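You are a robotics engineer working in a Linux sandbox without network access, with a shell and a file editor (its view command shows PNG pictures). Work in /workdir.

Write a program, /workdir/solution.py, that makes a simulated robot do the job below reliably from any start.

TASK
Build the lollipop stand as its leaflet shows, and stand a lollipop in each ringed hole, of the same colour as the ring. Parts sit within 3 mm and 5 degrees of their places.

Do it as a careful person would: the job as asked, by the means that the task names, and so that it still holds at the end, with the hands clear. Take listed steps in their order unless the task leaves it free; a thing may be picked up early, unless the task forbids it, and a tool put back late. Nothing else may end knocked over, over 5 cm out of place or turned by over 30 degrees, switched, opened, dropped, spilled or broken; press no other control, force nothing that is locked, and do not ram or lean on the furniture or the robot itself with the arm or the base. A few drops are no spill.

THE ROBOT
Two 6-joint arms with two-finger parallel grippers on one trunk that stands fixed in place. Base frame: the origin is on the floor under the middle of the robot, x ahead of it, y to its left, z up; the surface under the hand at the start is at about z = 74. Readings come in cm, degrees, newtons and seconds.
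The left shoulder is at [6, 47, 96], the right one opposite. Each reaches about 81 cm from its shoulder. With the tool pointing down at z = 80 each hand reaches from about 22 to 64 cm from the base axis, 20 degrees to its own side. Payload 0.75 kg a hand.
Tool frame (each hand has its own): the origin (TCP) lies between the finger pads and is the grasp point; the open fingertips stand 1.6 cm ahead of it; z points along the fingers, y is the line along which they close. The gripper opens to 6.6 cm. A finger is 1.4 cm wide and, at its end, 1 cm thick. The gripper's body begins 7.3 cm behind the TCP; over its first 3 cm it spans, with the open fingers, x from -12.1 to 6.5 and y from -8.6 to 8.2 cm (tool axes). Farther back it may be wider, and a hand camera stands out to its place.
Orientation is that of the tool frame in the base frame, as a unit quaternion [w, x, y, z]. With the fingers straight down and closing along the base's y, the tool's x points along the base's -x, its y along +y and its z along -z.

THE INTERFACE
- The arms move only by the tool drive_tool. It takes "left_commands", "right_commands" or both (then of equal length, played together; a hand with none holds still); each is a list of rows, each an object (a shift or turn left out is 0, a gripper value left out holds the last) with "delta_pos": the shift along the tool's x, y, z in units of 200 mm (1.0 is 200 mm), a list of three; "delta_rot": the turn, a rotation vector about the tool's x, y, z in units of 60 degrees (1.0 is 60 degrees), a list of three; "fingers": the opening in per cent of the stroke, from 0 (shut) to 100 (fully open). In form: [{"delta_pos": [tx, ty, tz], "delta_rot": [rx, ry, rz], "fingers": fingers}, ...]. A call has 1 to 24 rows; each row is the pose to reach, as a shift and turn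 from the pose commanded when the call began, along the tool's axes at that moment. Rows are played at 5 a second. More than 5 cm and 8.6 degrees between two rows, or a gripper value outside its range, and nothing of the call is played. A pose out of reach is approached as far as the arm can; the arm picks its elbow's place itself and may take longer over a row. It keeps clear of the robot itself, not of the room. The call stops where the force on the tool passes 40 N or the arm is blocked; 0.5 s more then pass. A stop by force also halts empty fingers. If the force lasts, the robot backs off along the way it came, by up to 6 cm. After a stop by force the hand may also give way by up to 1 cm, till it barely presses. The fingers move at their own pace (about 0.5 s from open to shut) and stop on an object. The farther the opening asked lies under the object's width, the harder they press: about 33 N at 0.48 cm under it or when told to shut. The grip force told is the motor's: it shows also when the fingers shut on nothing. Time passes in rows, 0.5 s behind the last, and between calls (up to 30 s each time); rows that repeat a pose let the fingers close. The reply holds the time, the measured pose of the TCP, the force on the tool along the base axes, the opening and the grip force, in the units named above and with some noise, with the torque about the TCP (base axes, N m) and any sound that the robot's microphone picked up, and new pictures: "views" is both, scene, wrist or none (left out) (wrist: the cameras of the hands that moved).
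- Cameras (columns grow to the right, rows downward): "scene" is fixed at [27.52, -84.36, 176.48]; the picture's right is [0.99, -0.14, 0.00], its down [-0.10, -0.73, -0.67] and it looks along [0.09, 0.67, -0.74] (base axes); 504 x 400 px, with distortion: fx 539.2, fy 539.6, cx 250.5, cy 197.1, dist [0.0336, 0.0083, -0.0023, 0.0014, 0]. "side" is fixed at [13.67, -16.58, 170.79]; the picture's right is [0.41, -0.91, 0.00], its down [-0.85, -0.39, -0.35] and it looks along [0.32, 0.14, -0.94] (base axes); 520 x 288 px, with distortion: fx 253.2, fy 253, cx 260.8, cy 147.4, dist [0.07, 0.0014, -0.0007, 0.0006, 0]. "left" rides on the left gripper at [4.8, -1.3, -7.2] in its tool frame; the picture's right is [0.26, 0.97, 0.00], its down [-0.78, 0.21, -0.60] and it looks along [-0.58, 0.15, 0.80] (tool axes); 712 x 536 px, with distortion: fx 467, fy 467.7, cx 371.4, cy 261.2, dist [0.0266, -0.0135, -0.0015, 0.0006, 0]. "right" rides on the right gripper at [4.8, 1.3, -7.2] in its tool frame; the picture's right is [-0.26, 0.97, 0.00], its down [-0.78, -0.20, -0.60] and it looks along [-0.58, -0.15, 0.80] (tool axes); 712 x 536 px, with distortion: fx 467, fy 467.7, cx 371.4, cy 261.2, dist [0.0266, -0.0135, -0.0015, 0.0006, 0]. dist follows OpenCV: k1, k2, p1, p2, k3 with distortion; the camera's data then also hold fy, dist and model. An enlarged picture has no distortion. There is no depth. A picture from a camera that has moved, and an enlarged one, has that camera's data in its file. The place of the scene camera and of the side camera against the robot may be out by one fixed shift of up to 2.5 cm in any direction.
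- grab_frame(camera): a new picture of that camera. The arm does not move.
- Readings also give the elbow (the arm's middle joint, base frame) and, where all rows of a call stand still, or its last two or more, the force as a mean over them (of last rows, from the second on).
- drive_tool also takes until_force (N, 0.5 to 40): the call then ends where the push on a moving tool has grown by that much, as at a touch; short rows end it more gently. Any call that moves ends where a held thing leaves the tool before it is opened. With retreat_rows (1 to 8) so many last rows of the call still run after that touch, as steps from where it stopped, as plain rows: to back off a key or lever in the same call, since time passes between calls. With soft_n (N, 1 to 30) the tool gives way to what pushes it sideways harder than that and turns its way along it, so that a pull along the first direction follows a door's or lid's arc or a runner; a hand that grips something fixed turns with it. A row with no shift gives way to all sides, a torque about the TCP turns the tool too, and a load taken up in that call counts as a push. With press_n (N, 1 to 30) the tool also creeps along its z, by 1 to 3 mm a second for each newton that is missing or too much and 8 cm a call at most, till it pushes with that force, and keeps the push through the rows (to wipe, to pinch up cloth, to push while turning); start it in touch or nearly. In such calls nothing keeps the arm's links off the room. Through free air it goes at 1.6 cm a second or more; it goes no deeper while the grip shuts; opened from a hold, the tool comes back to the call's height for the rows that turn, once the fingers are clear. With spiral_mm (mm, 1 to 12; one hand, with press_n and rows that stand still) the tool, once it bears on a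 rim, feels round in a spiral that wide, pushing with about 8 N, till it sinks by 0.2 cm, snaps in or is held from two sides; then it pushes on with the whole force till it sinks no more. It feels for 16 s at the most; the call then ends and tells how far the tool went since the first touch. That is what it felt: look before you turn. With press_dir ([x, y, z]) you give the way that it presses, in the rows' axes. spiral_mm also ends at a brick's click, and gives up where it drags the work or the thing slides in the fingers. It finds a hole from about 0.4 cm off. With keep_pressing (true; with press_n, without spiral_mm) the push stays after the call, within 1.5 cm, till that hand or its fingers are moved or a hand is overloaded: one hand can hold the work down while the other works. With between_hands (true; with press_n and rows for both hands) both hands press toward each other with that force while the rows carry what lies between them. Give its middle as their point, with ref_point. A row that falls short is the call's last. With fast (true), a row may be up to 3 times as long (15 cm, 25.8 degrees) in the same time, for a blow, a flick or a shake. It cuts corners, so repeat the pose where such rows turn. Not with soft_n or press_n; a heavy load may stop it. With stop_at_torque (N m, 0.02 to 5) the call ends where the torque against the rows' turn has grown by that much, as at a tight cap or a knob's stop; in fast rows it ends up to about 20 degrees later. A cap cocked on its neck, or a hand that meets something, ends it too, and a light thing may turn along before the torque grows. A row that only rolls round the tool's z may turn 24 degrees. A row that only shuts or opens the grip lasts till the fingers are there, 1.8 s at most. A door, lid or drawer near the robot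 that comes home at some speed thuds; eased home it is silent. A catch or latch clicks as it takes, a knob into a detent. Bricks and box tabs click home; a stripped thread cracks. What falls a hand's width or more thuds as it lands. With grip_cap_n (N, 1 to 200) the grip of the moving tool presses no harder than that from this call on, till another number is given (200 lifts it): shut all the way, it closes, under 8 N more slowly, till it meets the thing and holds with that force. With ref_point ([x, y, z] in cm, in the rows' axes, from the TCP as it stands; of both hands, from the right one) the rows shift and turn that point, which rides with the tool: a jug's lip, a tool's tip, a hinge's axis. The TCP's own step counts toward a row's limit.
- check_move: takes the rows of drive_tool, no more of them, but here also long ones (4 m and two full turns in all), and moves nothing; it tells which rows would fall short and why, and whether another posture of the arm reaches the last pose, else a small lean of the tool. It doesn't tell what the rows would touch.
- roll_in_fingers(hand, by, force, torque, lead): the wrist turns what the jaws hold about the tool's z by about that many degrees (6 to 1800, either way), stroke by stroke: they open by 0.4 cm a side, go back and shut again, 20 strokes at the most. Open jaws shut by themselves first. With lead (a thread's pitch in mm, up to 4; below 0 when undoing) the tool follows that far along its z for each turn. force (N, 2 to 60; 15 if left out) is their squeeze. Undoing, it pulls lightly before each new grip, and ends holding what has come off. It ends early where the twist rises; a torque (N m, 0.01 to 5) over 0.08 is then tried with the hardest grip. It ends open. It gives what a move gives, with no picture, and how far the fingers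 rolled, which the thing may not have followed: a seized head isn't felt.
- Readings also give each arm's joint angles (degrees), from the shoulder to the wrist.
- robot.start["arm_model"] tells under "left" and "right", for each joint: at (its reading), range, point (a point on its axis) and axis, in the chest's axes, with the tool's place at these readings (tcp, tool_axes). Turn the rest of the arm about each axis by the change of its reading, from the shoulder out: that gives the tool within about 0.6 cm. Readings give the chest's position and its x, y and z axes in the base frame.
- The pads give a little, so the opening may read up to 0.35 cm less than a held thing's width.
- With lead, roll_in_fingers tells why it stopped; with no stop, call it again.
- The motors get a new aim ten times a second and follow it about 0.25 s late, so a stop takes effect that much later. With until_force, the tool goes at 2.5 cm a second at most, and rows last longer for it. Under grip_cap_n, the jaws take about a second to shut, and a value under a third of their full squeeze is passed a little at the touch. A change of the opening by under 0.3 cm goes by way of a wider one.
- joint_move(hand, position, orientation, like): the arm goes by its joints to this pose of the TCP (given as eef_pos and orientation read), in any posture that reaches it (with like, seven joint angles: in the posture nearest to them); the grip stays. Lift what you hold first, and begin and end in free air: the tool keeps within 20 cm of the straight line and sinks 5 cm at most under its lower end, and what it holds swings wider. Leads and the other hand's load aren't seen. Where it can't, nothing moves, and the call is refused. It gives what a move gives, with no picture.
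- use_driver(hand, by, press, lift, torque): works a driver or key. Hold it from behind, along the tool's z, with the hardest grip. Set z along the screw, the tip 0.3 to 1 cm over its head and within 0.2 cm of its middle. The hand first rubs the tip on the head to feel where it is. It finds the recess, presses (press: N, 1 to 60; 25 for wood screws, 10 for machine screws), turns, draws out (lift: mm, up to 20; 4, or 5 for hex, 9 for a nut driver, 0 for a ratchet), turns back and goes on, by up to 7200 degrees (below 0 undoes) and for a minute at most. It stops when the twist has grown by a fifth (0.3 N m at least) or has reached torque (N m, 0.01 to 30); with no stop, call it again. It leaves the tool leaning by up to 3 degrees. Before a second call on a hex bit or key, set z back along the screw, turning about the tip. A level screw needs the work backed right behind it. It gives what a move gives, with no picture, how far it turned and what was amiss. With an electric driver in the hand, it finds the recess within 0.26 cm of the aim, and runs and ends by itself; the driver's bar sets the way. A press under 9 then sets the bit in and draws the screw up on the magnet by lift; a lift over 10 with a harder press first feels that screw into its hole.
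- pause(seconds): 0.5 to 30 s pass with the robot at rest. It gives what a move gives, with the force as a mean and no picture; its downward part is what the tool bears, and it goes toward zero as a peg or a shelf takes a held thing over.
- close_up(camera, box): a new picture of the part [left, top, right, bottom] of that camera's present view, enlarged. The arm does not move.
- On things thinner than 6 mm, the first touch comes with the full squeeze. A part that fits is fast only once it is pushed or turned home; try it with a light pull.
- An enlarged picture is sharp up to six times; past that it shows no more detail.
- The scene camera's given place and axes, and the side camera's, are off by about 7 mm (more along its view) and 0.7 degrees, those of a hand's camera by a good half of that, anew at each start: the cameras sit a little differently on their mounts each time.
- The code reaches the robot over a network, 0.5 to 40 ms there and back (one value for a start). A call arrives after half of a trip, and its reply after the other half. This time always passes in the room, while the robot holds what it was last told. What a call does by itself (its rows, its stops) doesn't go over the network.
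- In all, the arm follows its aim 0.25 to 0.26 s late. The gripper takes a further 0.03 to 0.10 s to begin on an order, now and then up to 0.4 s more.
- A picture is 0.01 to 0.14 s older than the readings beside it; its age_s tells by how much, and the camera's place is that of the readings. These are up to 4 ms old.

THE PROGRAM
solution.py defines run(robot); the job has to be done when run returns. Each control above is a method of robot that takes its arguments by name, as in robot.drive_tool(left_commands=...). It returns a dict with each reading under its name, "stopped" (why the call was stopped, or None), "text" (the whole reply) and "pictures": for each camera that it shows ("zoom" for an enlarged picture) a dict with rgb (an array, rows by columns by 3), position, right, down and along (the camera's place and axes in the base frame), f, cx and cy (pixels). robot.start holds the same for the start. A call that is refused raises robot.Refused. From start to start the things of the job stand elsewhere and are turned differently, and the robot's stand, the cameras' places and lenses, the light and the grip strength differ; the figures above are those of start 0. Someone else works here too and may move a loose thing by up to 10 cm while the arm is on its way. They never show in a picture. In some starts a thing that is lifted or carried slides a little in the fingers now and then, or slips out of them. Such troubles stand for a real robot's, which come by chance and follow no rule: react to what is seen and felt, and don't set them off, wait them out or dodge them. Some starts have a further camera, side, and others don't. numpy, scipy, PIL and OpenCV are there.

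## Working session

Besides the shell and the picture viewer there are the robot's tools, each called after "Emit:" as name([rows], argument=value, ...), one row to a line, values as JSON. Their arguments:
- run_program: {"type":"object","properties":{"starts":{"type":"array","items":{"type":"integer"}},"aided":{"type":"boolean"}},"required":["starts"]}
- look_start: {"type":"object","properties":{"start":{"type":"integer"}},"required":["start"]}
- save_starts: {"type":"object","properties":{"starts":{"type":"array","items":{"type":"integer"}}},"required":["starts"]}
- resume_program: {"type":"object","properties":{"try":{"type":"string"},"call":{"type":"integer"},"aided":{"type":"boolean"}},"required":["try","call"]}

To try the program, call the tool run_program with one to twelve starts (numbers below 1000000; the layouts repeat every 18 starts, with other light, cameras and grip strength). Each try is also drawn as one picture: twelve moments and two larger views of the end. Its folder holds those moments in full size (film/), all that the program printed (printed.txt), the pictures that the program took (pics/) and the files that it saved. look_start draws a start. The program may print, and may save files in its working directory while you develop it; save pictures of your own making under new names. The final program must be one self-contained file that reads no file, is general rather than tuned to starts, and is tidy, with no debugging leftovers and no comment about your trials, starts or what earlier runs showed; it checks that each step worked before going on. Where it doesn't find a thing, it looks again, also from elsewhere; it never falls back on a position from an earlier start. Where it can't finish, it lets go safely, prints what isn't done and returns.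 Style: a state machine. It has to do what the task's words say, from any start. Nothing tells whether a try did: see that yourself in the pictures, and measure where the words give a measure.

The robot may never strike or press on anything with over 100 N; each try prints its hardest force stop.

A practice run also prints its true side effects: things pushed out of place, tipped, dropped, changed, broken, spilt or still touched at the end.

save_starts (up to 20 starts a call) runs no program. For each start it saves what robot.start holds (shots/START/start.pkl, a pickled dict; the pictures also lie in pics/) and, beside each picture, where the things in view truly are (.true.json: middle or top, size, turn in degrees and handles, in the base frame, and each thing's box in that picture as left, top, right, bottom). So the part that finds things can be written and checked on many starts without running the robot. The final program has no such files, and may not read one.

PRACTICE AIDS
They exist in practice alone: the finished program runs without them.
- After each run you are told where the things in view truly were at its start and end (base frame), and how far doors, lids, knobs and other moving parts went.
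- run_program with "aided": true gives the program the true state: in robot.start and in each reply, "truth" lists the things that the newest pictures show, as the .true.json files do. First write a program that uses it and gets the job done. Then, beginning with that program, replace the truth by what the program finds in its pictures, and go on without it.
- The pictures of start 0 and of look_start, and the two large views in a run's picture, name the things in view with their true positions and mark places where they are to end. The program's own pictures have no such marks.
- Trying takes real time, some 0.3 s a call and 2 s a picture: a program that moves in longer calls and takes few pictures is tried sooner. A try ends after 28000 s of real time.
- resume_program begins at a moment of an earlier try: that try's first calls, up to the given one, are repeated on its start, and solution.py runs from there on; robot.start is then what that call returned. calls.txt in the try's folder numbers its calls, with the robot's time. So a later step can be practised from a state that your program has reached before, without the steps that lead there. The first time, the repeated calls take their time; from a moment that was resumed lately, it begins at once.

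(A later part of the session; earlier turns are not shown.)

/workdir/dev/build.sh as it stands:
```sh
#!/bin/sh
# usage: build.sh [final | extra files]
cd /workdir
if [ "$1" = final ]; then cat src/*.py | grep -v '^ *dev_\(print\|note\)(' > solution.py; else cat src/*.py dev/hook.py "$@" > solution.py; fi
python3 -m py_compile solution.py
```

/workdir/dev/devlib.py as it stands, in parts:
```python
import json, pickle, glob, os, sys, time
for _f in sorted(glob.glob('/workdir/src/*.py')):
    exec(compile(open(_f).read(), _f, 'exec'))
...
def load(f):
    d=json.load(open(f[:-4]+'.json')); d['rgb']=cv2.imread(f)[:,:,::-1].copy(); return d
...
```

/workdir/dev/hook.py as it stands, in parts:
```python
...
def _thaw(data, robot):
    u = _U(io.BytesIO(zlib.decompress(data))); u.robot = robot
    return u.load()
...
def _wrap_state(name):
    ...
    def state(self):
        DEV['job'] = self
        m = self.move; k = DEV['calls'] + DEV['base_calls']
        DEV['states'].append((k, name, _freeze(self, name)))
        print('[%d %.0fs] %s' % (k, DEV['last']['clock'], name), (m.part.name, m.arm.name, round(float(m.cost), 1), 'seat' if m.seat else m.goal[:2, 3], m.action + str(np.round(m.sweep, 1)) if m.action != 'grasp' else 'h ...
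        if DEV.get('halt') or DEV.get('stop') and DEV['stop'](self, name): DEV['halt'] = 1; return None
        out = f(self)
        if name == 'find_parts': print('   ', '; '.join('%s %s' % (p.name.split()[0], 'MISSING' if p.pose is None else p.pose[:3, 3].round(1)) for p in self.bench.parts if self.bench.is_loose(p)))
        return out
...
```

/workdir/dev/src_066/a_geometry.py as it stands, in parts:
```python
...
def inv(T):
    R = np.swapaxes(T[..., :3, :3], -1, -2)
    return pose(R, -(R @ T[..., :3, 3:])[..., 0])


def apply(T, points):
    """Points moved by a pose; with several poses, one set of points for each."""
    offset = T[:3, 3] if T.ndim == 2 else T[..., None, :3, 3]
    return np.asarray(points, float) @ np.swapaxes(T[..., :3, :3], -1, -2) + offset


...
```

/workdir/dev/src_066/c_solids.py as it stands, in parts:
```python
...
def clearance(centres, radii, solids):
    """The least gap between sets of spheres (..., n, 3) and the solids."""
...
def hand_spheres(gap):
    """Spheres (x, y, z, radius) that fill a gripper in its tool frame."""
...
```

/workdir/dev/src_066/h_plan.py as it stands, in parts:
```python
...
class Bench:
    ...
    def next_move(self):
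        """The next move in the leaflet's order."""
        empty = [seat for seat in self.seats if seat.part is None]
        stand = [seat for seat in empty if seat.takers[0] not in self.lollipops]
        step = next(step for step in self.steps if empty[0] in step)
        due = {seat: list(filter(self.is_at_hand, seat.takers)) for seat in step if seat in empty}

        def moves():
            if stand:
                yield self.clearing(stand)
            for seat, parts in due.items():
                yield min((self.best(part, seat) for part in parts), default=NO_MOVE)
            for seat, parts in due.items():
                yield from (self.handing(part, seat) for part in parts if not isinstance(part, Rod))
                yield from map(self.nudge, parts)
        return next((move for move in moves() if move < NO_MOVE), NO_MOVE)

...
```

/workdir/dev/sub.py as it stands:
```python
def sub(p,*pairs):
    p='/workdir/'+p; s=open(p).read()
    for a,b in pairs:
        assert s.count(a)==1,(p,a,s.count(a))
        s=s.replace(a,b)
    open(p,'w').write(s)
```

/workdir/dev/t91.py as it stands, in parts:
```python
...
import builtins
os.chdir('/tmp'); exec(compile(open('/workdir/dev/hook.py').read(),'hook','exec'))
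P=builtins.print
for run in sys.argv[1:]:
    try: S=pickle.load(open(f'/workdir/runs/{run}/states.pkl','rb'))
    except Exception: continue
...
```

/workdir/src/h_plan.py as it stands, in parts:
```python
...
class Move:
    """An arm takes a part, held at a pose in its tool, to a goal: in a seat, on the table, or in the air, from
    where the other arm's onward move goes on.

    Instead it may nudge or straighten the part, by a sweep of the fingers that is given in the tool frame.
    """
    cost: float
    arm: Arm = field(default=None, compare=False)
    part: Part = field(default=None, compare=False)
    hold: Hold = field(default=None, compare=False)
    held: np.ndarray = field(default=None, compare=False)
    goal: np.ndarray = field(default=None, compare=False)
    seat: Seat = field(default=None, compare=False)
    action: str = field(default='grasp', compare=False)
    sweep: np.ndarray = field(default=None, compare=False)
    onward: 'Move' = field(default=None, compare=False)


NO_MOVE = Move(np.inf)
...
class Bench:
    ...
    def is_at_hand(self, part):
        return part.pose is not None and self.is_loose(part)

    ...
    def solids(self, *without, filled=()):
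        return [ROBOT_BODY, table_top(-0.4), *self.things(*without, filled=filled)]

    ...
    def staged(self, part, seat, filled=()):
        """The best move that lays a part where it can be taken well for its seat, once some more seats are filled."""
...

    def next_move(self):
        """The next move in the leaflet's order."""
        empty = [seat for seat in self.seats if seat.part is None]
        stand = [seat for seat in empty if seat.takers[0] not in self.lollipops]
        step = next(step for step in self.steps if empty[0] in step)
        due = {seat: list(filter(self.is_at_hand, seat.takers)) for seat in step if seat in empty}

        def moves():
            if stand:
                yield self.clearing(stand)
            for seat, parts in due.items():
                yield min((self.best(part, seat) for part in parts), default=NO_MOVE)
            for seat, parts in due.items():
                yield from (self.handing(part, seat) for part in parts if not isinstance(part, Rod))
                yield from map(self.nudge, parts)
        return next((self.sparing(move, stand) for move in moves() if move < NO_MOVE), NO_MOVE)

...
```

```bash
cd /workdir; cp dev/src_066/h_plan.py src/h_plan.py; cd dev; PYTHONPATH=. python3 - <<'E'
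import os
from sub import sub
os.chdir('/workdir')
sub('src/h_plan.py',
('''    def next_move(self):
''','''    def pinched(self, move):
        """The other lollipops whose sticks the fingers might catch as they shut on something thin."""
        fingers = hand_spheres(move.hold.width)
        centres = apply(move.part.pose @ inv(move.held), fingers[:, :3])
        others = [part for part in self.lollipops if part is not move.part and self.is_at_hand(part)]
        return [part for part in others if move.hold.width < 1 and clearance(centres, fingers[:, 3], part.solids()) < 0.6]

    def sparing(self, move, stand):
        """The move itself, or first one that lays aside a lollipop which it might pinch."""
        asides = (self.staged(seat.takers[0], seat, stand) for seat in self.seats if seat.takers[0] in self.pinched(move))
        return next((aside for aside in asides if aside < NO_MOVE and not self.pinched(aside)), move)

    def next_move(self):
'''),
("return next((move for move in moves() if move < NO_MOVE), NO_MOVE)","return next((self.sparing(move, stand) for move in moves() if move < NO_MOVE), NO_MOVE)"))
E
cat > t90.py <<'E'
from devlib import *
import builtins
os.chdir('/tmp'); exec(compile(open('/workdir/dev/hook.py').read(),'hook','exec'))
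P=builtins.print
for run in sys.argv[1:]:
    for k,name,data in pickle.load(open(f'/workdir/runs/{run}/states.pkl','rb')):
        if name!='approach': continue
        job,_=_thaw(data,None); m,b=job.move,job.bench
        if m.action=='straighten' or not b.pinched(m): continue
        stand=[seat for seat in b.seats if seat.part is None and seat.takers[0] not in b.lollipops]
        a=b.sparing(m,stand); s='-> %s %.1f h%d %s'%(a.part.name,a.cost,a.part.holds.index(a.hold),a.goal[:2,3]) if a is not m else 'same'
        P(run,'L%d'%(int(run.split('start')[1])%18),k,m.part.name,m.action,[p.name for p in b.pinched(m)],s)
E
python3 t90.py $(cd ../runs; ls -d 058_* 065_* 066_* 069_* 070_*); awk 'length>120' ../src/h_plan.py; for r in ../runs/0[56]*; do n=${r##*start}; [ $((n%18)) = 9 ] && [ -f $r/log.txt ] && { echo -n "$r "; grep -m1 "approach ('purple" $r/log.txt; }; done
```

```text
066_start227 L11 80 yellow lollipop grasp ['green lollipop'] -> green lollipop 6.9 h0 [54.7  24.83]
066_start245 L11 60 yellow lollipop grasp ['green lollipop'] -> green lollipop 6.6 h0 [54.73 24.74]
069_start281 L11 64 yellow lollipop grasp ['green lollipop'] -> green lollipop 7.7 h0 [54.66 24.9 ]
070_start297 L9 59 purple lollipop grasp ['green lollipop'] -> green lollipop 7.3 h0 [50.23 35.47]
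        return [part for part in others if move.hold.width < 1 and clearance(centres, fingers[:, 3], part.solids()) < 0.6]
        asides = (self.staged(seat.takers[0], seat, stand) for seat in self.seats if seat.takers[0] in self.pinched(move))
../runs/052_start9 [57 150s] approach ('purple lollipop', 'left', 11.1, array([32.63, 35.42]), 'h3')
../runs/053_start189 [57 152s] approach ('purple lollipop', 'left', 11.1, array([32.69, 35.42]), 'h3')
```

```bash
cd /workdir/dev; PYTHONPATH=. python3 - <<'E'
import os
from sub import sub
os.chdir('/workdir')
sub('src/h_plan.py',
('''        others = [part for part in self.lollipops if part is not move.part and self.is_at_hand(part)]
        return [part for part in others if move.hold.width < 1 and clearance(centres, fingers[:, 3], part.solids()) < 0.6]
''','''        return [part for part in filter(self.is_at_hand, self.lollipops) if part is not move.part
                and move.hold.width < 1 and clearance(centres, fingers[:, 3], part.solids()) < 0.6]
'''),
('''        asides = (self.staged(seat.takers[0], seat, stand) for seat in self.seats if seat.takers[0] in self.pinched(move))
''','''        pinched = self.pinched(move)
        asides = (self.staged(part, seat, stand) for seat in self.seats for part in seat.takers if part in pinched)
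'''))
E
cd ..; awk 'length>120' src/*.py; dev/build.sh dev/stop2.py
```

```text
            dev_print('     tip at', from_hole(arm.tool), 'beside', beside, 'pitch %.1f' % pitch(-move.held[:3, 2]), move.held[:3, 3])
```

Emit:
run_program(starts=[299,304,317,335,353,315,333,351])

```text
start 299: the program ran to its end; ended at 960 s after 382 calls; force stops 0; side effects: none; picture: runs/072_start299/film.png
truly, at the start (base frame, cm): stand post middle [47.8, -25.3, 79.5], turned -92.0 degrees; stand post middle [47.6, -32.3, 79.5], turned -92.0 degrees; stand shelf middle [35.4, -14.2, 74.9], turned -92.0 degrees; lollipop sign middle [57.0, -29.0, 80.7], turned -92.0 degrees; purple lollipop middle [45.2, 28.1, 74.9], turned -78.0 degrees; blue lollipop middle [68.9, 21.0, 74.9], turned 73.0 degrees; pink lollipop middle [33.2, 9.0, 74.9], turned -178.0 degrees; red lollipop middle [58.2, -12.2, 74.9], turned -47.0 degrees; yellow lollipop middle [36.5, 21.3, 74.9], turned 72.0 degrees; green lollipop middle [31.7, 23.5, 74.9], turned -110.0 degrees; orange lollipop middle [58.0, -5.2, 74.9], turned 103.0 degrees; brown lollipop middle [43.4, 9.7, 78.8], turned -129.0 degrees; stand base middle [46.8, -8.5, 75.3], turned -90.0 degrees; lollipop holder middle [46.8, 13.0, 75.0], turned -90.0 degrees; parts holder middle [52.2, -28.9, 75.0], turned -92.0 degrees; green toffee middle [38.5, -47.5, 75.2], turned -89.0 degrees
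truly, at the end (base frame, cm): stand post middle [50.3, -17.1, 80.1], turned 148.0 degrees; stand post middle [50.3, 0.1, 80.1], turned -134.0 degrees; stand shelf middle [50.3, -8.5, 84.5], turned -90.0 degrees; lollipop sign middle [51.8, -8.5, 90.1], turned -90.0 degrees; purple lollipop middle [49.7, -3.6, 88.4], turned -29.0 degrees; blue lollipop middle [49.1, -8.5, 88.4], turned 76.0 degrees; pink lollipop middle [49.8, -13.5, 88.4], turned 53.0 degrees; red lollipop middle [43.2, -1.0, 79.2], turned 107.0 degrees; yellow lollipop middle [43.3, -6.1, 79.2], turned 43.0 degrees; green lollipop middle [43.3, -11.0, 79.2], turned 61.0 degrees; orange lollipop middle [43.2, -16.1, 79.2], turned 152.0 degrees; purple toffee middle [37.0, -53.0, 75.2], turned 172.0 degrees; green toffee middle [38.5, -47.5, 75.2], turned -89.0 degrees; green toffee middle [37.1, -58.1, 75.2], turned 77.0 degrees; green toffee middle [44.5, -53.7, 75.2], turned -96.0 degrees; purple toffee middle [46.4, -49.0, 75.2], turned -11.0 degrees
[382 960s] The stand is built and filled.
filled 11
[382 960s] real 711 s, cpu 84 s

start 304: the program ran to its end; ended at 801 s after 325 calls; force stops 0; side effects: none; picture: runs/072_start304/film.png
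truly, at the start (base frame, cm): stand post middle [42.8, -26.9, 79.5], turned -98.0 degrees; stand post middle [41.9, -33.9, 79.5], turned -98.0 degrees; stand shelf middle [32.8, -11.0, 74.9], turned -96.0 degrees; lollipop sign middle [51.5, -31.7, 80.7], turned -98.0 degrees; purple lollipop middle [59.2, -6.9, 75.0], turned -90.0 degrees; blue lollipop middle [31.3, 21.2, 74.9], turned -45.0 degrees; pink lollipop middle [45.3, 24.4, 74.9], turned -160.0 degrees; red lollipop middle [31.4, 7.2, 74.9], turned -33.0 degrees; yellow lollipop middle [52.6, 24.2, 74.9], turned -146.0 degrees; green lollipop middle [58.7, -16.2, 74.9], turned 162.0 degrees; orange lollipop middle [66.0, 22.7, 74.9], turned -142.0 degrees; brown lollipop middle [43.4, 9.7, 78.8], turned -129.0 degrees; lollipop holder middle [46.8, 13.0, 75.0], turned -90.0 degrees; folded orange t-shirt middle [47.0, 39.5, 77.1], turned -89.0 degrees; folded orange t-shirt middle [47.3, 39.9, 75.0], turned -91.0 degrees; stand base middle [46.8, -8.5, 75.3], turned -90.0 degrees
truly, at the end (base frame, cm): stand post middle [50.3, 0.1, 80.1], turned -12.0 degrees; stand post middle [50.3, -17.1, 80.1], turned -169.0 degrees; stand shelf middle [50.3, -8.5, 84.5], turned -90.0 degrees; lollipop sign middle [51.7, -8.4, 90.1], turned -90.0 degrees; purple lollipop middle [49.8, -3.3, 88.4], turned 75.0 degrees; blue lollipop middle [49.2, -8.6, 88.4], turned 69.0 degrees; pink lollipop middle [49.8, -13.7, 88.4], turned 56.0 degrees; red lollipop middle [43.1, -1.1, 79.2], turned 92.0 degrees; yellow lollipop middle [43.3, -5.9, 79.2], turned 36.0 degrees; green lollipop middle [43.2, -11.0, 79.2], turned 70.0 degrees; orange lollipop middle [43.0, -16.1, 79.2], turned 50.0 degrees; purple toffee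 middle [37.0, -53.0, 75.2], turned 172.0 degrees; green toffee middle [38.5, -47.5, 75.2], turned -89.0 degrees; green toffee middle [37.1, -58.1, 75.2], turned 77.0 degrees; green toffee middle [44.5, -53.7, 75.2], turned -96.0 degrees; folded orange t-shirt middle [47.0, 39.5, 77.1], turned -89.0 degrees
[325 801s] The stand is built and filled.
filled 11
[325 801s] real 587 s, cpu 52 s

start 317: the program ran to its end; ended at 988 s after 402 calls; force stops 0; side effects: none; picture: runs/072_start317/film.png
truly, at the start (base frame, cm): stand post middle [47.8, -25.3, 79.5], turned -92.0 degrees; stand post middle [47.6, -32.3, 79.5], turned -92.0 degrees; stand shelf middle [35.4, -14.2, 74.9], turned -92.0 degrees; lollipop sign middle [57.0, -29.0, 80.7], turned -92.0 degrees; purple lollipop middle [45.2, 28.1, 74.9], turned -78.0 degrees; blue lollipop middle [68.9, 21.0, 74.9], turned 73.0 degrees; pink lollipop middle [33.2, 9.0, 74.9], turned -178.0 degrees; red lollipop middle [58.2, -12.2, 74.9], turned -47.0 degrees; yellow lollipop middle [36.5, 21.3, 74.9], turned 72.0 degrees; green lollipop middle [31.7, 23.5, 74.9], turned -110.0 degrees; orange lollipop middle [58.0, -5.2, 74.9], turned 103.0 degrees; stand base middle [46.8, -8.5, 75.3], turned -90.0 degrees; brown lollipop middle [43.4, 9.7, 78.8], turned -129.0 degrees; parts holder middle [52.2, -28.9, 75.0], turned -92.0 degrees; lollipop holder middle [46.8, 13.0, 75.0], turned -90.0 degrees; green toffee middle [38.5, -47.5, 75.2], turned -89.0 degrees
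truly, at the end (base frame, cm): stand post middle [50.3, -17.1, 80.1], turned 168.0 degrees; stand post middle [50.3, 0.1, 80.1], turned -134.0 degrees; stand shelf middle [50.3, -8.5, 84.5], turned -90.0 degrees; lollipop sign middle [51.6, -8.4, 90.1], turned -90.0 degrees; purple lollipop middle [49.2, -3.3, 88.4], turned -32.0 degrees; blue lollipop middle [49.4, -8.8, 88.4], turned 109.0 degrees; pink lollipop middle [49.8, -13.4, 88.4], turned 112.0 degrees; red lollipop middle [43.4, -1.0, 79.2], turned 92.0 degrees; yellow lollipop middle [43.3, -6.2, 79.2], turned 58.0 degrees; green lollipop middle [43.0, -11.2, 79.2], turned 95.0 degrees; orange lollipop middle [43.2, -16.2, 79.2], turned 150.0 degrees; purple toffee middle [37.0, -53.0, 75.2], turned 172.0 degrees; green toffee middle [38.5, -47.5, 75.2], turned -89.0 degrees; green toffee middle [37.1, -58.1, 75.2], turned 77.0 degrees; green toffee middle [44.5, -53.7, 75.2], turned -96.0 degrees; purple toffee middle [46.4, -49.0, 75.2], turned -11.0 degrees
[317 785s] Setback: the left arm stopped (stopped in row 10 (left hand): the held thing left the tool; the commanded pose is now the measured one).
[402 988s] The stand is built and filled.
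filled 11
[402 988s] real 741 s, cpu 83 s

start 335: the program ran to its end; ended at 941 s after 382 calls; force stops 0; side effects: none; picture: runs/072_start335/film.png
truly, at the start (base frame, cm): stand post middle [47.8, -25.3, 79.5], turned -92.0 degrees; stand post middle [47.6, -32.3, 79.5], turned -92.0 degrees; stand shelf middle [35.4, -14.2, 74.9], turned -92.0 degrees; lollipop sign middle [57.0, -29.0, 80.7], turned -92.0 degrees; purple lollipop middle [45.2, 28.1, 74.9], turned -78.0 degrees; blue lollipop middle [68.9, 21.0, 74.9], turned 73.0 degrees; pink lollipop middle [33.2, 9.0, 74.9], turned -178.0 degrees; red lollipop middle [58.2, -12.2, 74.9], turned -47.0 degrees; yellow lollipop middle [36.5, 21.3, 74.9], turned 72.0 degrees; green lollipop middle [31.7, 23.5, 74.9], turned -110.0 degrees; orange lollipop middle [58.0, -5.2, 74.9], turned 103.0 degrees; brown lollipop middle [43.4, 9.7, 78.8], turned -129.0 degrees; purple toffee middle [36.5, -67.7, 75.2], turned 168.0 degrees; green toffee middle [37.3, -74.0, 75.2], turned 99.0 degrees; green toffee middle [38.5, -63.1, 75.2], turned -106.0 degrees; purple toffee middle [45.3, -72.7, 75.2], turned -83.0 degrees
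truly, at the end (base frame, cm): stand post middle [50.3, -17.1, 80.1], turned 26.0 degrees; stand post middle [50.3, 0.1, 80.1], turned -151.0 degrees; stand shelf middle [50.3, -8.5, 84.5], turned -90.0 degrees; lollipop sign middle [51.6, -8.6, 90.1], turned -90.0 degrees; purple lollipop middle [49.7, -3.8, 88.4], turned -20.0 degrees; blue lollipop middle [49.8, -8.4, 88.4], turned 93.0 degrees; pink lollipop middle [49.1, -13.6, 88.4], turned 86.0 degrees; red lollipop middle [43.2, -1.1, 79.2], turned 95.0 degrees; yellow lollipop middle [43.2, -6.1, 79.2], turned 59.0 degrees; green lollipop middle [43.1, -11.0, 79.2], turned 49.0 degrees; orange lollipop middle [43.4, -16.0, 79.2], turned 71.0 degrees; purple toffee middle [37.0, -53.0, 75.2], turned 172.0 degrees; green toffee middle [38.5, -47.5, 75.2], turned -89.0 degrees; green toffee middle [37.1, -58.1, 75.2], turned 77.0 degrees; green toffee middle [44.5, -53.7, 75.2], turned -96.0 degrees; purple toffee middle [46.4, -49.0, 75.2], turned -11.0 degrees
[382 941s] The stand is built and filled.
filled 11
[382 941s] real 663 s, cpu 57 s

start 353: the program ran to its end; ended at 1013 s after 399 calls; force stops 0; side effects: none; picture: runs/072_start353/film.png
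truly, at the start (base frame, cm): stand post middle [47.8, -25.3, 79.5], turned -92.0 degrees; stand post middle [47.6, -32.3, 79.5], turned -92.0 degrees; stand shelf middle [35.4, -14.2, 74.9], turned -92.0 degrees; lollipop sign middle [57.0, -29.0, 80.7], turned -92.0 degrees; purple lollipop middle [45.2, 28.1, 74.9], turned -78.0 degrees; blue lollipop middle [68.9, 21.0, 74.9], turned 73.0 degrees; pink lollipop middle [33.2, 9.0, 74.9], turned -178.0 degrees; red lollipop middle [58.2, -12.2, 74.9], turned -47.0 degrees; yellow lollipop middle [36.5, 21.3, 74.9], turned 72.0 degrees; green lollipop middle [31.7, 23.5, 74.9], turned -110.0 degrees; orange lollipop middle [58.0, -5.2, 74.9], turned 103.0 degrees; brown lollipop middle [43.4, 9.7, 78.8], turned -129.0 degrees; stand base middle [46.8, -8.5, 75.3], turned -90.0 degrees; lollipop holder middle [46.8, 13.0, 75.0], turned -90.0 degrees; parts holder middle [52.2, -28.9, 75.0], turned -92.0 degrees
truly, at the end (base frame, cm): stand post middle [50.3, -17.1, 80.1], turned 29.0 degrees; stand post middle [50.3, 0.1, 80.1], turned -134.0 degrees; stand shelf middle [50.3, -8.5, 84.5], turned -90.0 degrees; lollipop sign middle [51.6, -8.4, 90.1], turned -90.0 degrees; purple lollipop middle [49.2, -3.4, 88.4], turned -26.0 degrees; blue lollipop middle [49.6, -8.8, 88.4], turned 92.0 degrees; pink lollipop middle [49.8, -13.6, 88.4], turned 87.0 degrees; red lollipop middle [43.3, -1.1, 79.2], turned 87.0 degrees; yellow lollipop middle [43.2, -5.9, 79.2], turned 63.0 degrees; green lollipop middle [43.2, -10.8, 79.2], turned 72.0 degrees; orange lollipop middle [43.2, -16.1, 79.2], turned 146.0 degrees; purple toffee middle [37.0, -53.0, 75.2], turned 172.0 degrees; green toffee middle [38.5, -47.5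, 75.2], turned -89.0 degrees; green toffee middle [37.1, -58.1, 75.2], turned 77.0 degrees; green toffee middle [44.5, -53.7, 75.2], turned -96.0 degrees; purple toffee middle [46.4, -49.0, 75.2], turned -11.0 degrees
[277 717s] Setback: the tip of the purple lollipop is not to be seen.
[399 1013s] The stand is built and filled.
filled 11
[399 1013s] real 754 s, cpu 85 s

start 315: the program ran to its end; ended at 882 s after 359 calls; force stops 0; side effects: none; picture: runs/072_start315/film.png
truly, at the start (base frame, cm): stand post middle [30.0, -20.0, 79.5], turned -99.0 degrees; stand post middle [28.9, -26.9, 79.5], turned -99.0 degrees; stand shelf middle [30.4, -3.3, 74.9], turned -93.0 degrees; lollipop sign middle [38.6, -24.9, 80.7], turned -99.0 degrees; purple lollipop middle [55.2, 16.6, 74.9], turned 169.0 degrees; blue lollipop middle [30.9, 15.8, 74.9], turned 88.0 degrees; pink lollipop middle [53.6, 6.5, 74.9], turned -20.0 degrees; red lollipop middle [53.2, -3.2, 74.9], turned -130.0 degrees; yellow lollipop middle [59.4, 33.1, 74.9], turned 67.0 degrees; green lollipop middle [51.2, 10.2, 74.9], turned 154.0 degrees; orange lollipop middle [39.5, 36.4, 74.9], turned -91.0 degrees; brown lollipop middle [38.4, 19.7, 78.8], turned -129.0 degrees; folded orange t-shirt middle [42.0, 49.5, 77.1], turned -89.0 degrees; lollipop holder middle [41.8, 23.0, 75.0], turned -90.0 degrees; folded orange t-shirt middle [42.3, 49.9, 75.0], turned -91.0 degrees; stand base middle [41.8, 1.5, 75.3], turned -90.0 degrees
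truly, at the end (base frame, cm): stand post middle [45.3, -7.1, 80.1], turned 111.0 degrees; stand post middle [45.3, 10.1, 80.1], turned -97.0 degrees; stand shelf middle [45.3, 1.5, 84.5], turned -90.0 degrees; lollipop sign middle [46.8, 1.5, 90.1], turned -90.0 degrees; purple lollipop middle [44.7, 6.4, 88.4], turned 89.0 degrees; blue lollipop middle [44.2, 1.8, 88.4], turned 87.0 degrees; pink lollipop middle [44.8, -3.5, 88.4], turned 95.0 degrees; red lollipop middle [37.9, 9.1, 79.2], turned 59.0 degrees; yellow lollipop middle [37.9, 4.2, 79.2], turned 47.0 degrees; green lollipop middle [38.1, -1.0, 79.2], turned 46.0 degrees; orange lollipop middle [38.1, -5.8, 79.2], turned -92.0 degrees; folded orange t-shirt middle [42.0, 49.5, 77.1], turned -89.0 degrees; green toffee middle [33.5, -53.1, 75.2], turned -106.0 degrees; purple toffee middle [39.9, -48.9, 75.2], turned 134.0 degrees; folded orange t-shirt middle [42.3, 49.9, 75.0], turned -91.0 degrees; green toffee middle [41.8, -53.8, 75.2], turned 93.0 degrees
[359 882s] The stand is built and filled.
filled 11
[359 882s] real 629 s, cpu 53 s

start 333: the program ran to its end; ended at 1021 s after 398 calls; force stops 0; side effects: none; picture: runs/072_start333/film.png
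truly, at the start (base frame, cm): stand post middle [30.1, -19.9, 79.5], turned -99.0 degrees; stand post middle [28.9, -26.9, 79.5], turned -99.0 degrees; stand shelf middle [30.4, -3.3, 74.9], turned -92.0 degrees; lollipop sign middle [38.6, -24.9, 80.7], turned -99.0 degrees; purple lollipop middle [55.2, 16.6, 74.9], turned 169.0 degrees; blue lollipop middle [30.9, 15.8, 74.9], turned 88.0 degrees; pink lollipop middle [53.6, 6.6, 74.9], turned -20.0 degrees; red lollipop middle [53.2, -3.2, 74.9], turned -130.0 degrees; yellow lollipop middle [59.4, 33.1, 74.9], turned 67.0 degrees; green lollipop middle [51.2, 10.2, 74.9], turned 154.0 degrees; orange lollipop middle [39.5, 36.4, 74.9], turned -91.0 degrees; brown lollipop middle [38.4, 19.7, 78.8], turned -129.0 degrees; lollipop holder middle [41.8, 23.0, 75.0], turned -90.0 degrees; folded orange t-shirt middle [42.0, 49.5, 77.1], turned -89.0 degrees; stand base middle [41.8, 1.5, 75.3], turned -90.0 degrees; folded orange t-shirt middle [42.3, 50.0, 75.0], turned -91.0 degrees
truly, at the end (base frame, cm): stand post middle [45.3, 10.1, 80.1], turned 12.0 degrees; stand post middle [45.3, -7.1, 80.1], turned 90.0 degrees; stand shelf middle [45.3, 1.5, 84.5], turned -90.0 degrees; lollipop sign middle [46.6, 1.5, 90.1], turned -90.0 degrees; purple lollipop middle [44.7, 6.8, 88.4], turned 88.0 degrees; blue lollipop middle [53.4, -4.1, 74.9], turned 18.0 degrees; pink lollipop middle [44.8, -3.5, 88.4], turned 112.0 degrees; red lollipop middle [51.3, -14.6, 74.9], turned -24.0 degrees; yellow lollipop middle [59.4, 33.1, 74.9], turned 67.0 degrees; green lollipop middle [29.9, 35.9, 74.9], turned 1.0 degrees; orange lollipop middle [39.5, 36.4, 74.9], turned -91.0 degrees; lollipop leaflet middle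 [68.2, 1.5, 87.3], turned -90.0 degrees; brown lollipop middle [38.4, 19.7, 78.8], turned -129.0 degrees; stand base middle [41.8, 1.5, 75.3], turned -90.0 degrees; lollipop holder middle [41.8, 23.0, 75.0], turned -90.0 degrees; green toffee middle [33.5, -53.1, 75.2], turned -106.0 degrees
[222 548s] Setback: the left arm stopped (stopped in row 12 (left hand): the held thing left the tool; the commanded pose is now the measured one).
[264 655s] Setback: no part that is next in turn can be reached.
[284 707s] Setback: no part that is next in turn can be reached.
[303 760s] Setback: no part that is next in turn can be reached.
[322 813s] Setback: no part that is next in turn can be reached.
[341 865s] Setback: no part that is next in turn can be reached.
[360 917s] Setback: no part that is next in turn can be reached.
[379 969s] Setback: no part that is next in turn can be reached.
[398 1021s] Setback: no part that is next in turn can be reached.
filled 6
[398 1021s] real 785 s, cpu 111 s

start 351: the program ran to its end; ended at 1079 s after 433 calls; force stops 0; side effects: none; picture: runs/072_start351/film.png
truly, at the start (base frame, cm): stand post middle [30.0, -20.0, 79.5], turned -99.0 degrees; stand post middle [28.9, -26.9, 79.5], turned -99.0 degrees; stand shelf middle [30.4, -3.3, 74.9], turned -93.0 degrees; lollipop sign middle [38.6, -24.9, 80.7], turned -99.0 degrees; purple lollipop middle [55.2, 16.6, 74.9], turned 169.0 degrees; blue lollipop middle [30.9, 15.8, 74.9], turned 88.0 degrees; pink lollipop middle [53.6, 6.5, 74.9], turned -20.0 degrees; red lollipop middle [53.2, -3.2, 74.9], turned -130.0 degrees; yellow lollipop middle [59.4, 33.1, 74.9], turned 67.0 degrees; green lollipop middle [51.2, 10.2, 74.9], turned 154.0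 degrees; orange lollipop middle [39.5, 36.4, 74.9], turned -91.0 degrees; brown lollipop middle [38.4, 19.7, 78.8], turned -129.0 degrees; lollipop holder middle [41.8, 23.0, 75.0], turned -90.0 degrees; folded orange t-shirt middle [42.0, 49.5, 77.1], turned -89.0 degrees; folded orange t-shirt middle [42.3, 49.9, 75.0], turned -91.0 degrees; stand base middle [41.8, 1.5, 75.3], turned -90.0 degrees
truly, at the end (base frame, cm): stand post middle [45.3, 10.1, 80.1], turned 12.0 degrees; stand post middle [45.3, -7.1, 80.1], turned 6.0 degrees; stand shelf middle [45.3, 1.5, 84.5], turned -90.0 degrees; lollipop sign middle [46.9, 1.6, 90.1], turned -90.0 degrees; purple lollipop middle [44.7, 6.7, 88.4], turned 92.0 degrees; blue lollipop middle [44.1, 1.5, 88.4], turned 87.0 degrees; pink lollipop middle [44.1, -3.3, 88.4], turned 92.0 degrees; red lollipop middle [38.1, 9.2, 79.2], turned 59.0 degrees; yellow lollipop middle [38.0, 4.2, 79.2], turned 51.0 degrees; green lollipop middle [38.1, -1.0, 79.2], turned 53.0 degrees; orange lollipop middle [38.0, -5.9, 79.2], turned -76.0 degrees; folded orange t-shirt middle [42.0, 49.5, 77.1], turned -89.0 degrees; green toffee middle [33.5, -53.1, 75.2], turned -106.0 degrees; purple toffee middle [39.9, -48.9, 75.2], turned 134.0 degrees; green toffee middle [41.8, -53.8, 75.2], turned 93.0 degrees; green toffee middle [32.1, -48.1, 75.2], turned 77.0 degrees
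[108 272s] Setback: the post is jammed in its holder.
[249 616s] Setback: the left arm stopped (stopped in row 9 (left hand): the held thing left the tool; the commanded pose is now the measured one).
[433 1079s] The stand is built and filled.
filled 11
[433 1079s] real 785 s, cpu 82 s
```

```bash
cd /workdir; ls; ls runs | tail -30; wc -l src/*.py; ls dev
```

```text
__pycache__
dev
pics
runs
shots
solution.py
src
start0
v
069_start287
069_start288
070_start289
070_start290
070_start291
070_start292
070_start293
070_start294
070_start295
070_start296
070_start297
070_start298
071_start299
071_start300
071_start301
071_start302
071_start303
071_start304
071_start305
071_start306
071_start307
071_start308
072_start299
072_start304
072_start315
072_start317
072_start333
072_start335
072_start351
072_start353
   137 src/a_geometry.py
    48 src/b_chain.py
    71 src/c_solids.py
   268 src/d_vision.py
   388 src/e_parts.py
   289 src/f_arm.py
   305 src/g_finding.py
   423 src/h_plan.py
   592 src/k_job.py
  2521 total
_fresh.py
_resume.py
after.sh
bench0.pkl
bench1.pkl
bench10.pkl
bench11.pkl
bench12.pkl
bench13.pkl
bench16.pkl
bench17.pkl
bench2.pkl
bench3.pkl
bench4.pkl
bench5.pkl
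bench6.pkl
bench7.pkl
bench8.pkl
bench9.pkl
brief.sh
build.sh
cal.pkl
cam.py
common.py
devlib.py
drop.py
drop2.py
drop3.py
e1.pkl
e1.py
e10.py
e11.py
e2.pkl
e2.py
e3.py
e4.py
e5.py
e6.py
e7.py
e8.py
e9.py
final_059.py
final_068.py
fix1.py
fix2.py
fix3.py
fix4.py
fix5.py
fix6.py
fresh.py
fv.py
hook.py
kin.py
kinds.py
last.py
map_010_start0.pkl
map_010_start10.pkl
map_011_start1.pkl
map_011_start13.pkl
map_011_start17.pkl
map_011_start2.pkl
map_011_start3.pkl
map_011_start4.pkl
map_011_start6.pkl
map_011_start7.pkl
mont.py
near.py
prop.py
prop1.py
rawnear.py
resume.py
src_022
src_031
src_039
src_041_upright
src_047
src_051
src_054
src_059
src_066
src_old1
stop1.py
stop2.py
stop3.py
stop4.py
stop_survey.py
sub.py
t1.py
t10.py
t11.py
t12.py
t13.py
t14.py
t15.py
t16.py
t17.py
t18.py
t19.py
t2.py
t20.py
t21.py
t22.py
t23.py
t24.py
t25.py
t26.py
t27.py
t28.py
t29.py
t3.py
t30.py
t31.py
t32.py
t33.py
t34.py
t35.py
t36.py
t37.py
t38.py
t39.py
t4.py
t40.py
t41.py
t42.py
t43.py
t44.py
t45.py
t46.py
t47.py
t48.py
t49.py
t5.py
t50.py
t51.py
t52.py
t53.py
t54.py
t55.py
t56.py
t57.py
t58.py
t59.py
t6.py
t60.py
t61.py
t62.py
t63.py
t64.py
t65.py
t66.py
t67.py
t7.py
t70.py
t71.py
t72.py
t73.py
t74.py
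t75.py
t76.py
t77.py
t78.py
t79.py
t8.py
t80.py
t81.py
t82.py
t83.py
t9.py
t90.py
t91.py
up1.py
upv.py
world.py
```

```bash
cd /workdir; ls runs/072_start333 runs/072_start333/film | head -50; wc -l runs/072_start333/log.txt; tail -80 runs/072_start333/log.txt | cut -c1-220
```

```text
runs/072_start333:
calls.txt
film
film.png
fits.pkl
log.pkl
log.txt
pics
printed.txt
solution.py
states.pkl
views.pkl

runs/072_start333/film:
00_0s.png
01_41s.png
02_70s.png
03_122s.png
04_177s.png
05_254s.png
06_321s.png
07_447s.png
08_619s.png
09_813s.png
10_906s.png
11_1021s.png
316 runs/072_start333/log.txt
     hover off [0.08 0.1  2.14] turn [ 0.1 -0.3  0.3] F [-0.1, 1.1, 0.7] dq [ 0.29  0.58  0.29  0.29 -0.09 -0.16] gap 2.59
     hover off [ 0.06 -0.07  2.26] turn [-0.  -0.1 -0.1] F [0.2, -0.9, 0.7] dq [ 0.27  0.73  0.42  0.25  0.06 -0.36] gap 2.59
[257 645s] insert 
     entry off [0.03 0.04 0.97] turn [ 0.1 -0.2  0.1] F [0.2, 0.1, 1.6] dq [ 0.29  0.51  0.37  0.09 -0.14 -0.17] gap 2.59
     half off [0.05 0.01 0.73] turn [-0.  -0.3  0.1] F [0.5, -1.3, 2.4] dq [ 0.28  0.5   0.39  0.   -0.18  0.03] gap 2.59
     push 0 off [0.03 0.04 0.23] turn [ 0.  -0.1 -0. ] F [-0.4, -0.8, 1.1] dq [ 0.25  0.6   0.25 -0.01 -0.03 -0.03] gap 2.59
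     fit78 purple lollipop turn [0. 0. 0.] move [0. 0. 0.] 
[261 650s] release 
[264 655s] check 
     fit79 shelf turn [ 0. -0.  0.] move [-0.02  0.01  0.03] blue 15/15 purple 32/32 rim 15/16
     fit80 purple lollipop turn [ 4.3 -2.9 -0. ] move [0.34 0.52 0.  ] head 30/44 stick 24/30
     home? purple lollipop [0.04 0.06 0.03] 5.195118773773749
[264 655s] choose 
Setback: no part that is next in turn can be reached.
[264 655s] recover 
[264 655s] survey 
     home? purple lollipop [-0.03  0.11  0.2 ] 1.9226886417319364
     home? pink lollipop [0.02 0.01 0.18] 1.8234751043134962
     home? sign [-0.08  0.02 -0.07 -0.05  0.02 -0.07] 1.205094952791833
[284 707s] find_parts 
    blue [53.4 -0.6 75.4]; orange [42.6 36.5 75.4]; green [30.1 33.3 75.3]; yellow [62.3 32.5 75.3]; red [ 50.8 -16.8  75.4]; brown [38.7 20.2 81.8]
[284 707s] choose 
Setback: no part that is next in turn can be reached.
[284 707s] recover 
[284 707s] survey 
     home? purple lollipop [-0.02  0.1   0.19] 2.2075144307419046
     home? pink lollipop [0.03 0.01 0.17] 1.8603101706945322
     home? sign [-0.1   0.02 -0.05 -0.06  0.02 -0.06] 1.1996403230212322
[303 760s] find_parts 
    blue [53.4 -0.6 75.4]; orange [42.6 36.5 75.3]; green [30.1 33.3 75.3]; yellow [62.3 32.6 75.3]; red [ 50.8 -16.8  75.4]; brown [38.6 20.3 81.9]
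[303 760s] choose 
Setback: no part that is next in turn can be reached.
[303 760s] recover 
[303 760s] survey 
     home? purple lollipop [-0.02  0.1   0.17] 2.3844362022166585
     home? pink lollipop [0.03 0.01 0.14] 1.8909392956834083
     home? sign [-0.09  0.03 -0.08 -0.05  0.03 -0.08] 1.1960519251094928
[322 813s] find_parts 
    blue [53.4 -0.6 75.4]; orange [42.7 36.5 75.3]; green [30.1 33.3 75.3]; yellow [62.3 32.6 75.3]; red [ 50.8 -16.8  75.4]; brown [38.7 20.2 81.8]
[322 813s] choose 
Setback: no part that is next in turn can be reached.
[322 813s] recover 
[322 813s] survey 
     home? purple lollipop [-0.02  0.09  0.17] 2.387558993648808
     home? pink lollipop [ 0.02 -0.    0.16] 1.5825359981492995
     home? sign [-0.07  0.04 -0.1  -0.03  0.04 -0.11] 1.1286368843558934
[341 865s] find_parts 
    blue [53.3 -0.6 75.4]; orange [42.7 36.5 75.3]; green [30.1 33.3 75.4]; yellow [62.4 32.6 75.3]; red [ 50.7 -16.8  75.5]; brown [38.7 20.2 81.8]
[341 865s] choose 
Setback: no part that is next in turn can be reached.
[341 865s] recover 
[341 865s] survey 
     home? purple lollipop [-0.01  0.09  0.15] 2.5172425326204952
     home? pink lollipop [0.02 0.   0.18] 1.5302023229214579
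     home? sign [-0.08  0.02 -0.09 -0.04  0.02 -0.1 ] 1.1089656007335893
[360 917s] find_parts 
    blue [53.3 -0.6 75.4]; orange [42.6 36.5 75.3]; green [30.1 33.4 75.4]; yellow [62.3 32.6 75.3]; red [ 50.7 -16.8  75.4]; brown [38.6 20.3 81.9]
[360 917s] choose 
Setback: no part that is next in turn can be reached.
[360 917s] recover 
[360 917s] survey 
     home? purple lollipop [-0.03  0.08  0.22] 2.007614464474388
     home? pink lollipop [-0.01 -0.    0.27] 1.47594331599146
     home? sign [-0.14  0.02 -0.04 -0.06  0.02 -0.05] 1.3309229584221516
[379 969s] find_parts 
    blue [53.3 -0.6 75.4]; orange [42.6 36.5 75.3]; green [30.1 33.3 75.3]; yellow [62.3 32.6 75.3]; red [ 50.8 -16.8  75.4]; brown [38.7 20.2 81.9]
[379 969s] choose 
Setback: no part that is next in turn can be reached.
[379 969s] recover 
[379 969s] survey 
     home? purple lollipop [-0.02  0.09  0.19] 2.305882177317519
     home? pink lollipop [ 0.03 -0.    0.15] 1.473294521665976
     home? sign [-0.09  0.02 -0.09 -0.04  0.02 -0.11] 1.3177837462630255
[398 1021s] find_parts 
    blue [53.4 -0.6 75.4]; orange [42.7 36.5 75.3]; green [30.1 33.3 75.4]; yellow [62.3 32.6 75.3]; red [ 50.8 -16.8  75.5]; brown [38.6 20.2 81.8]
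[398 1021s] choose 
Setback: no part that is next in turn can be reached.
[398 1021s] recover 
[398 1021s] finish 
real 785 s, cpu 111 s
```

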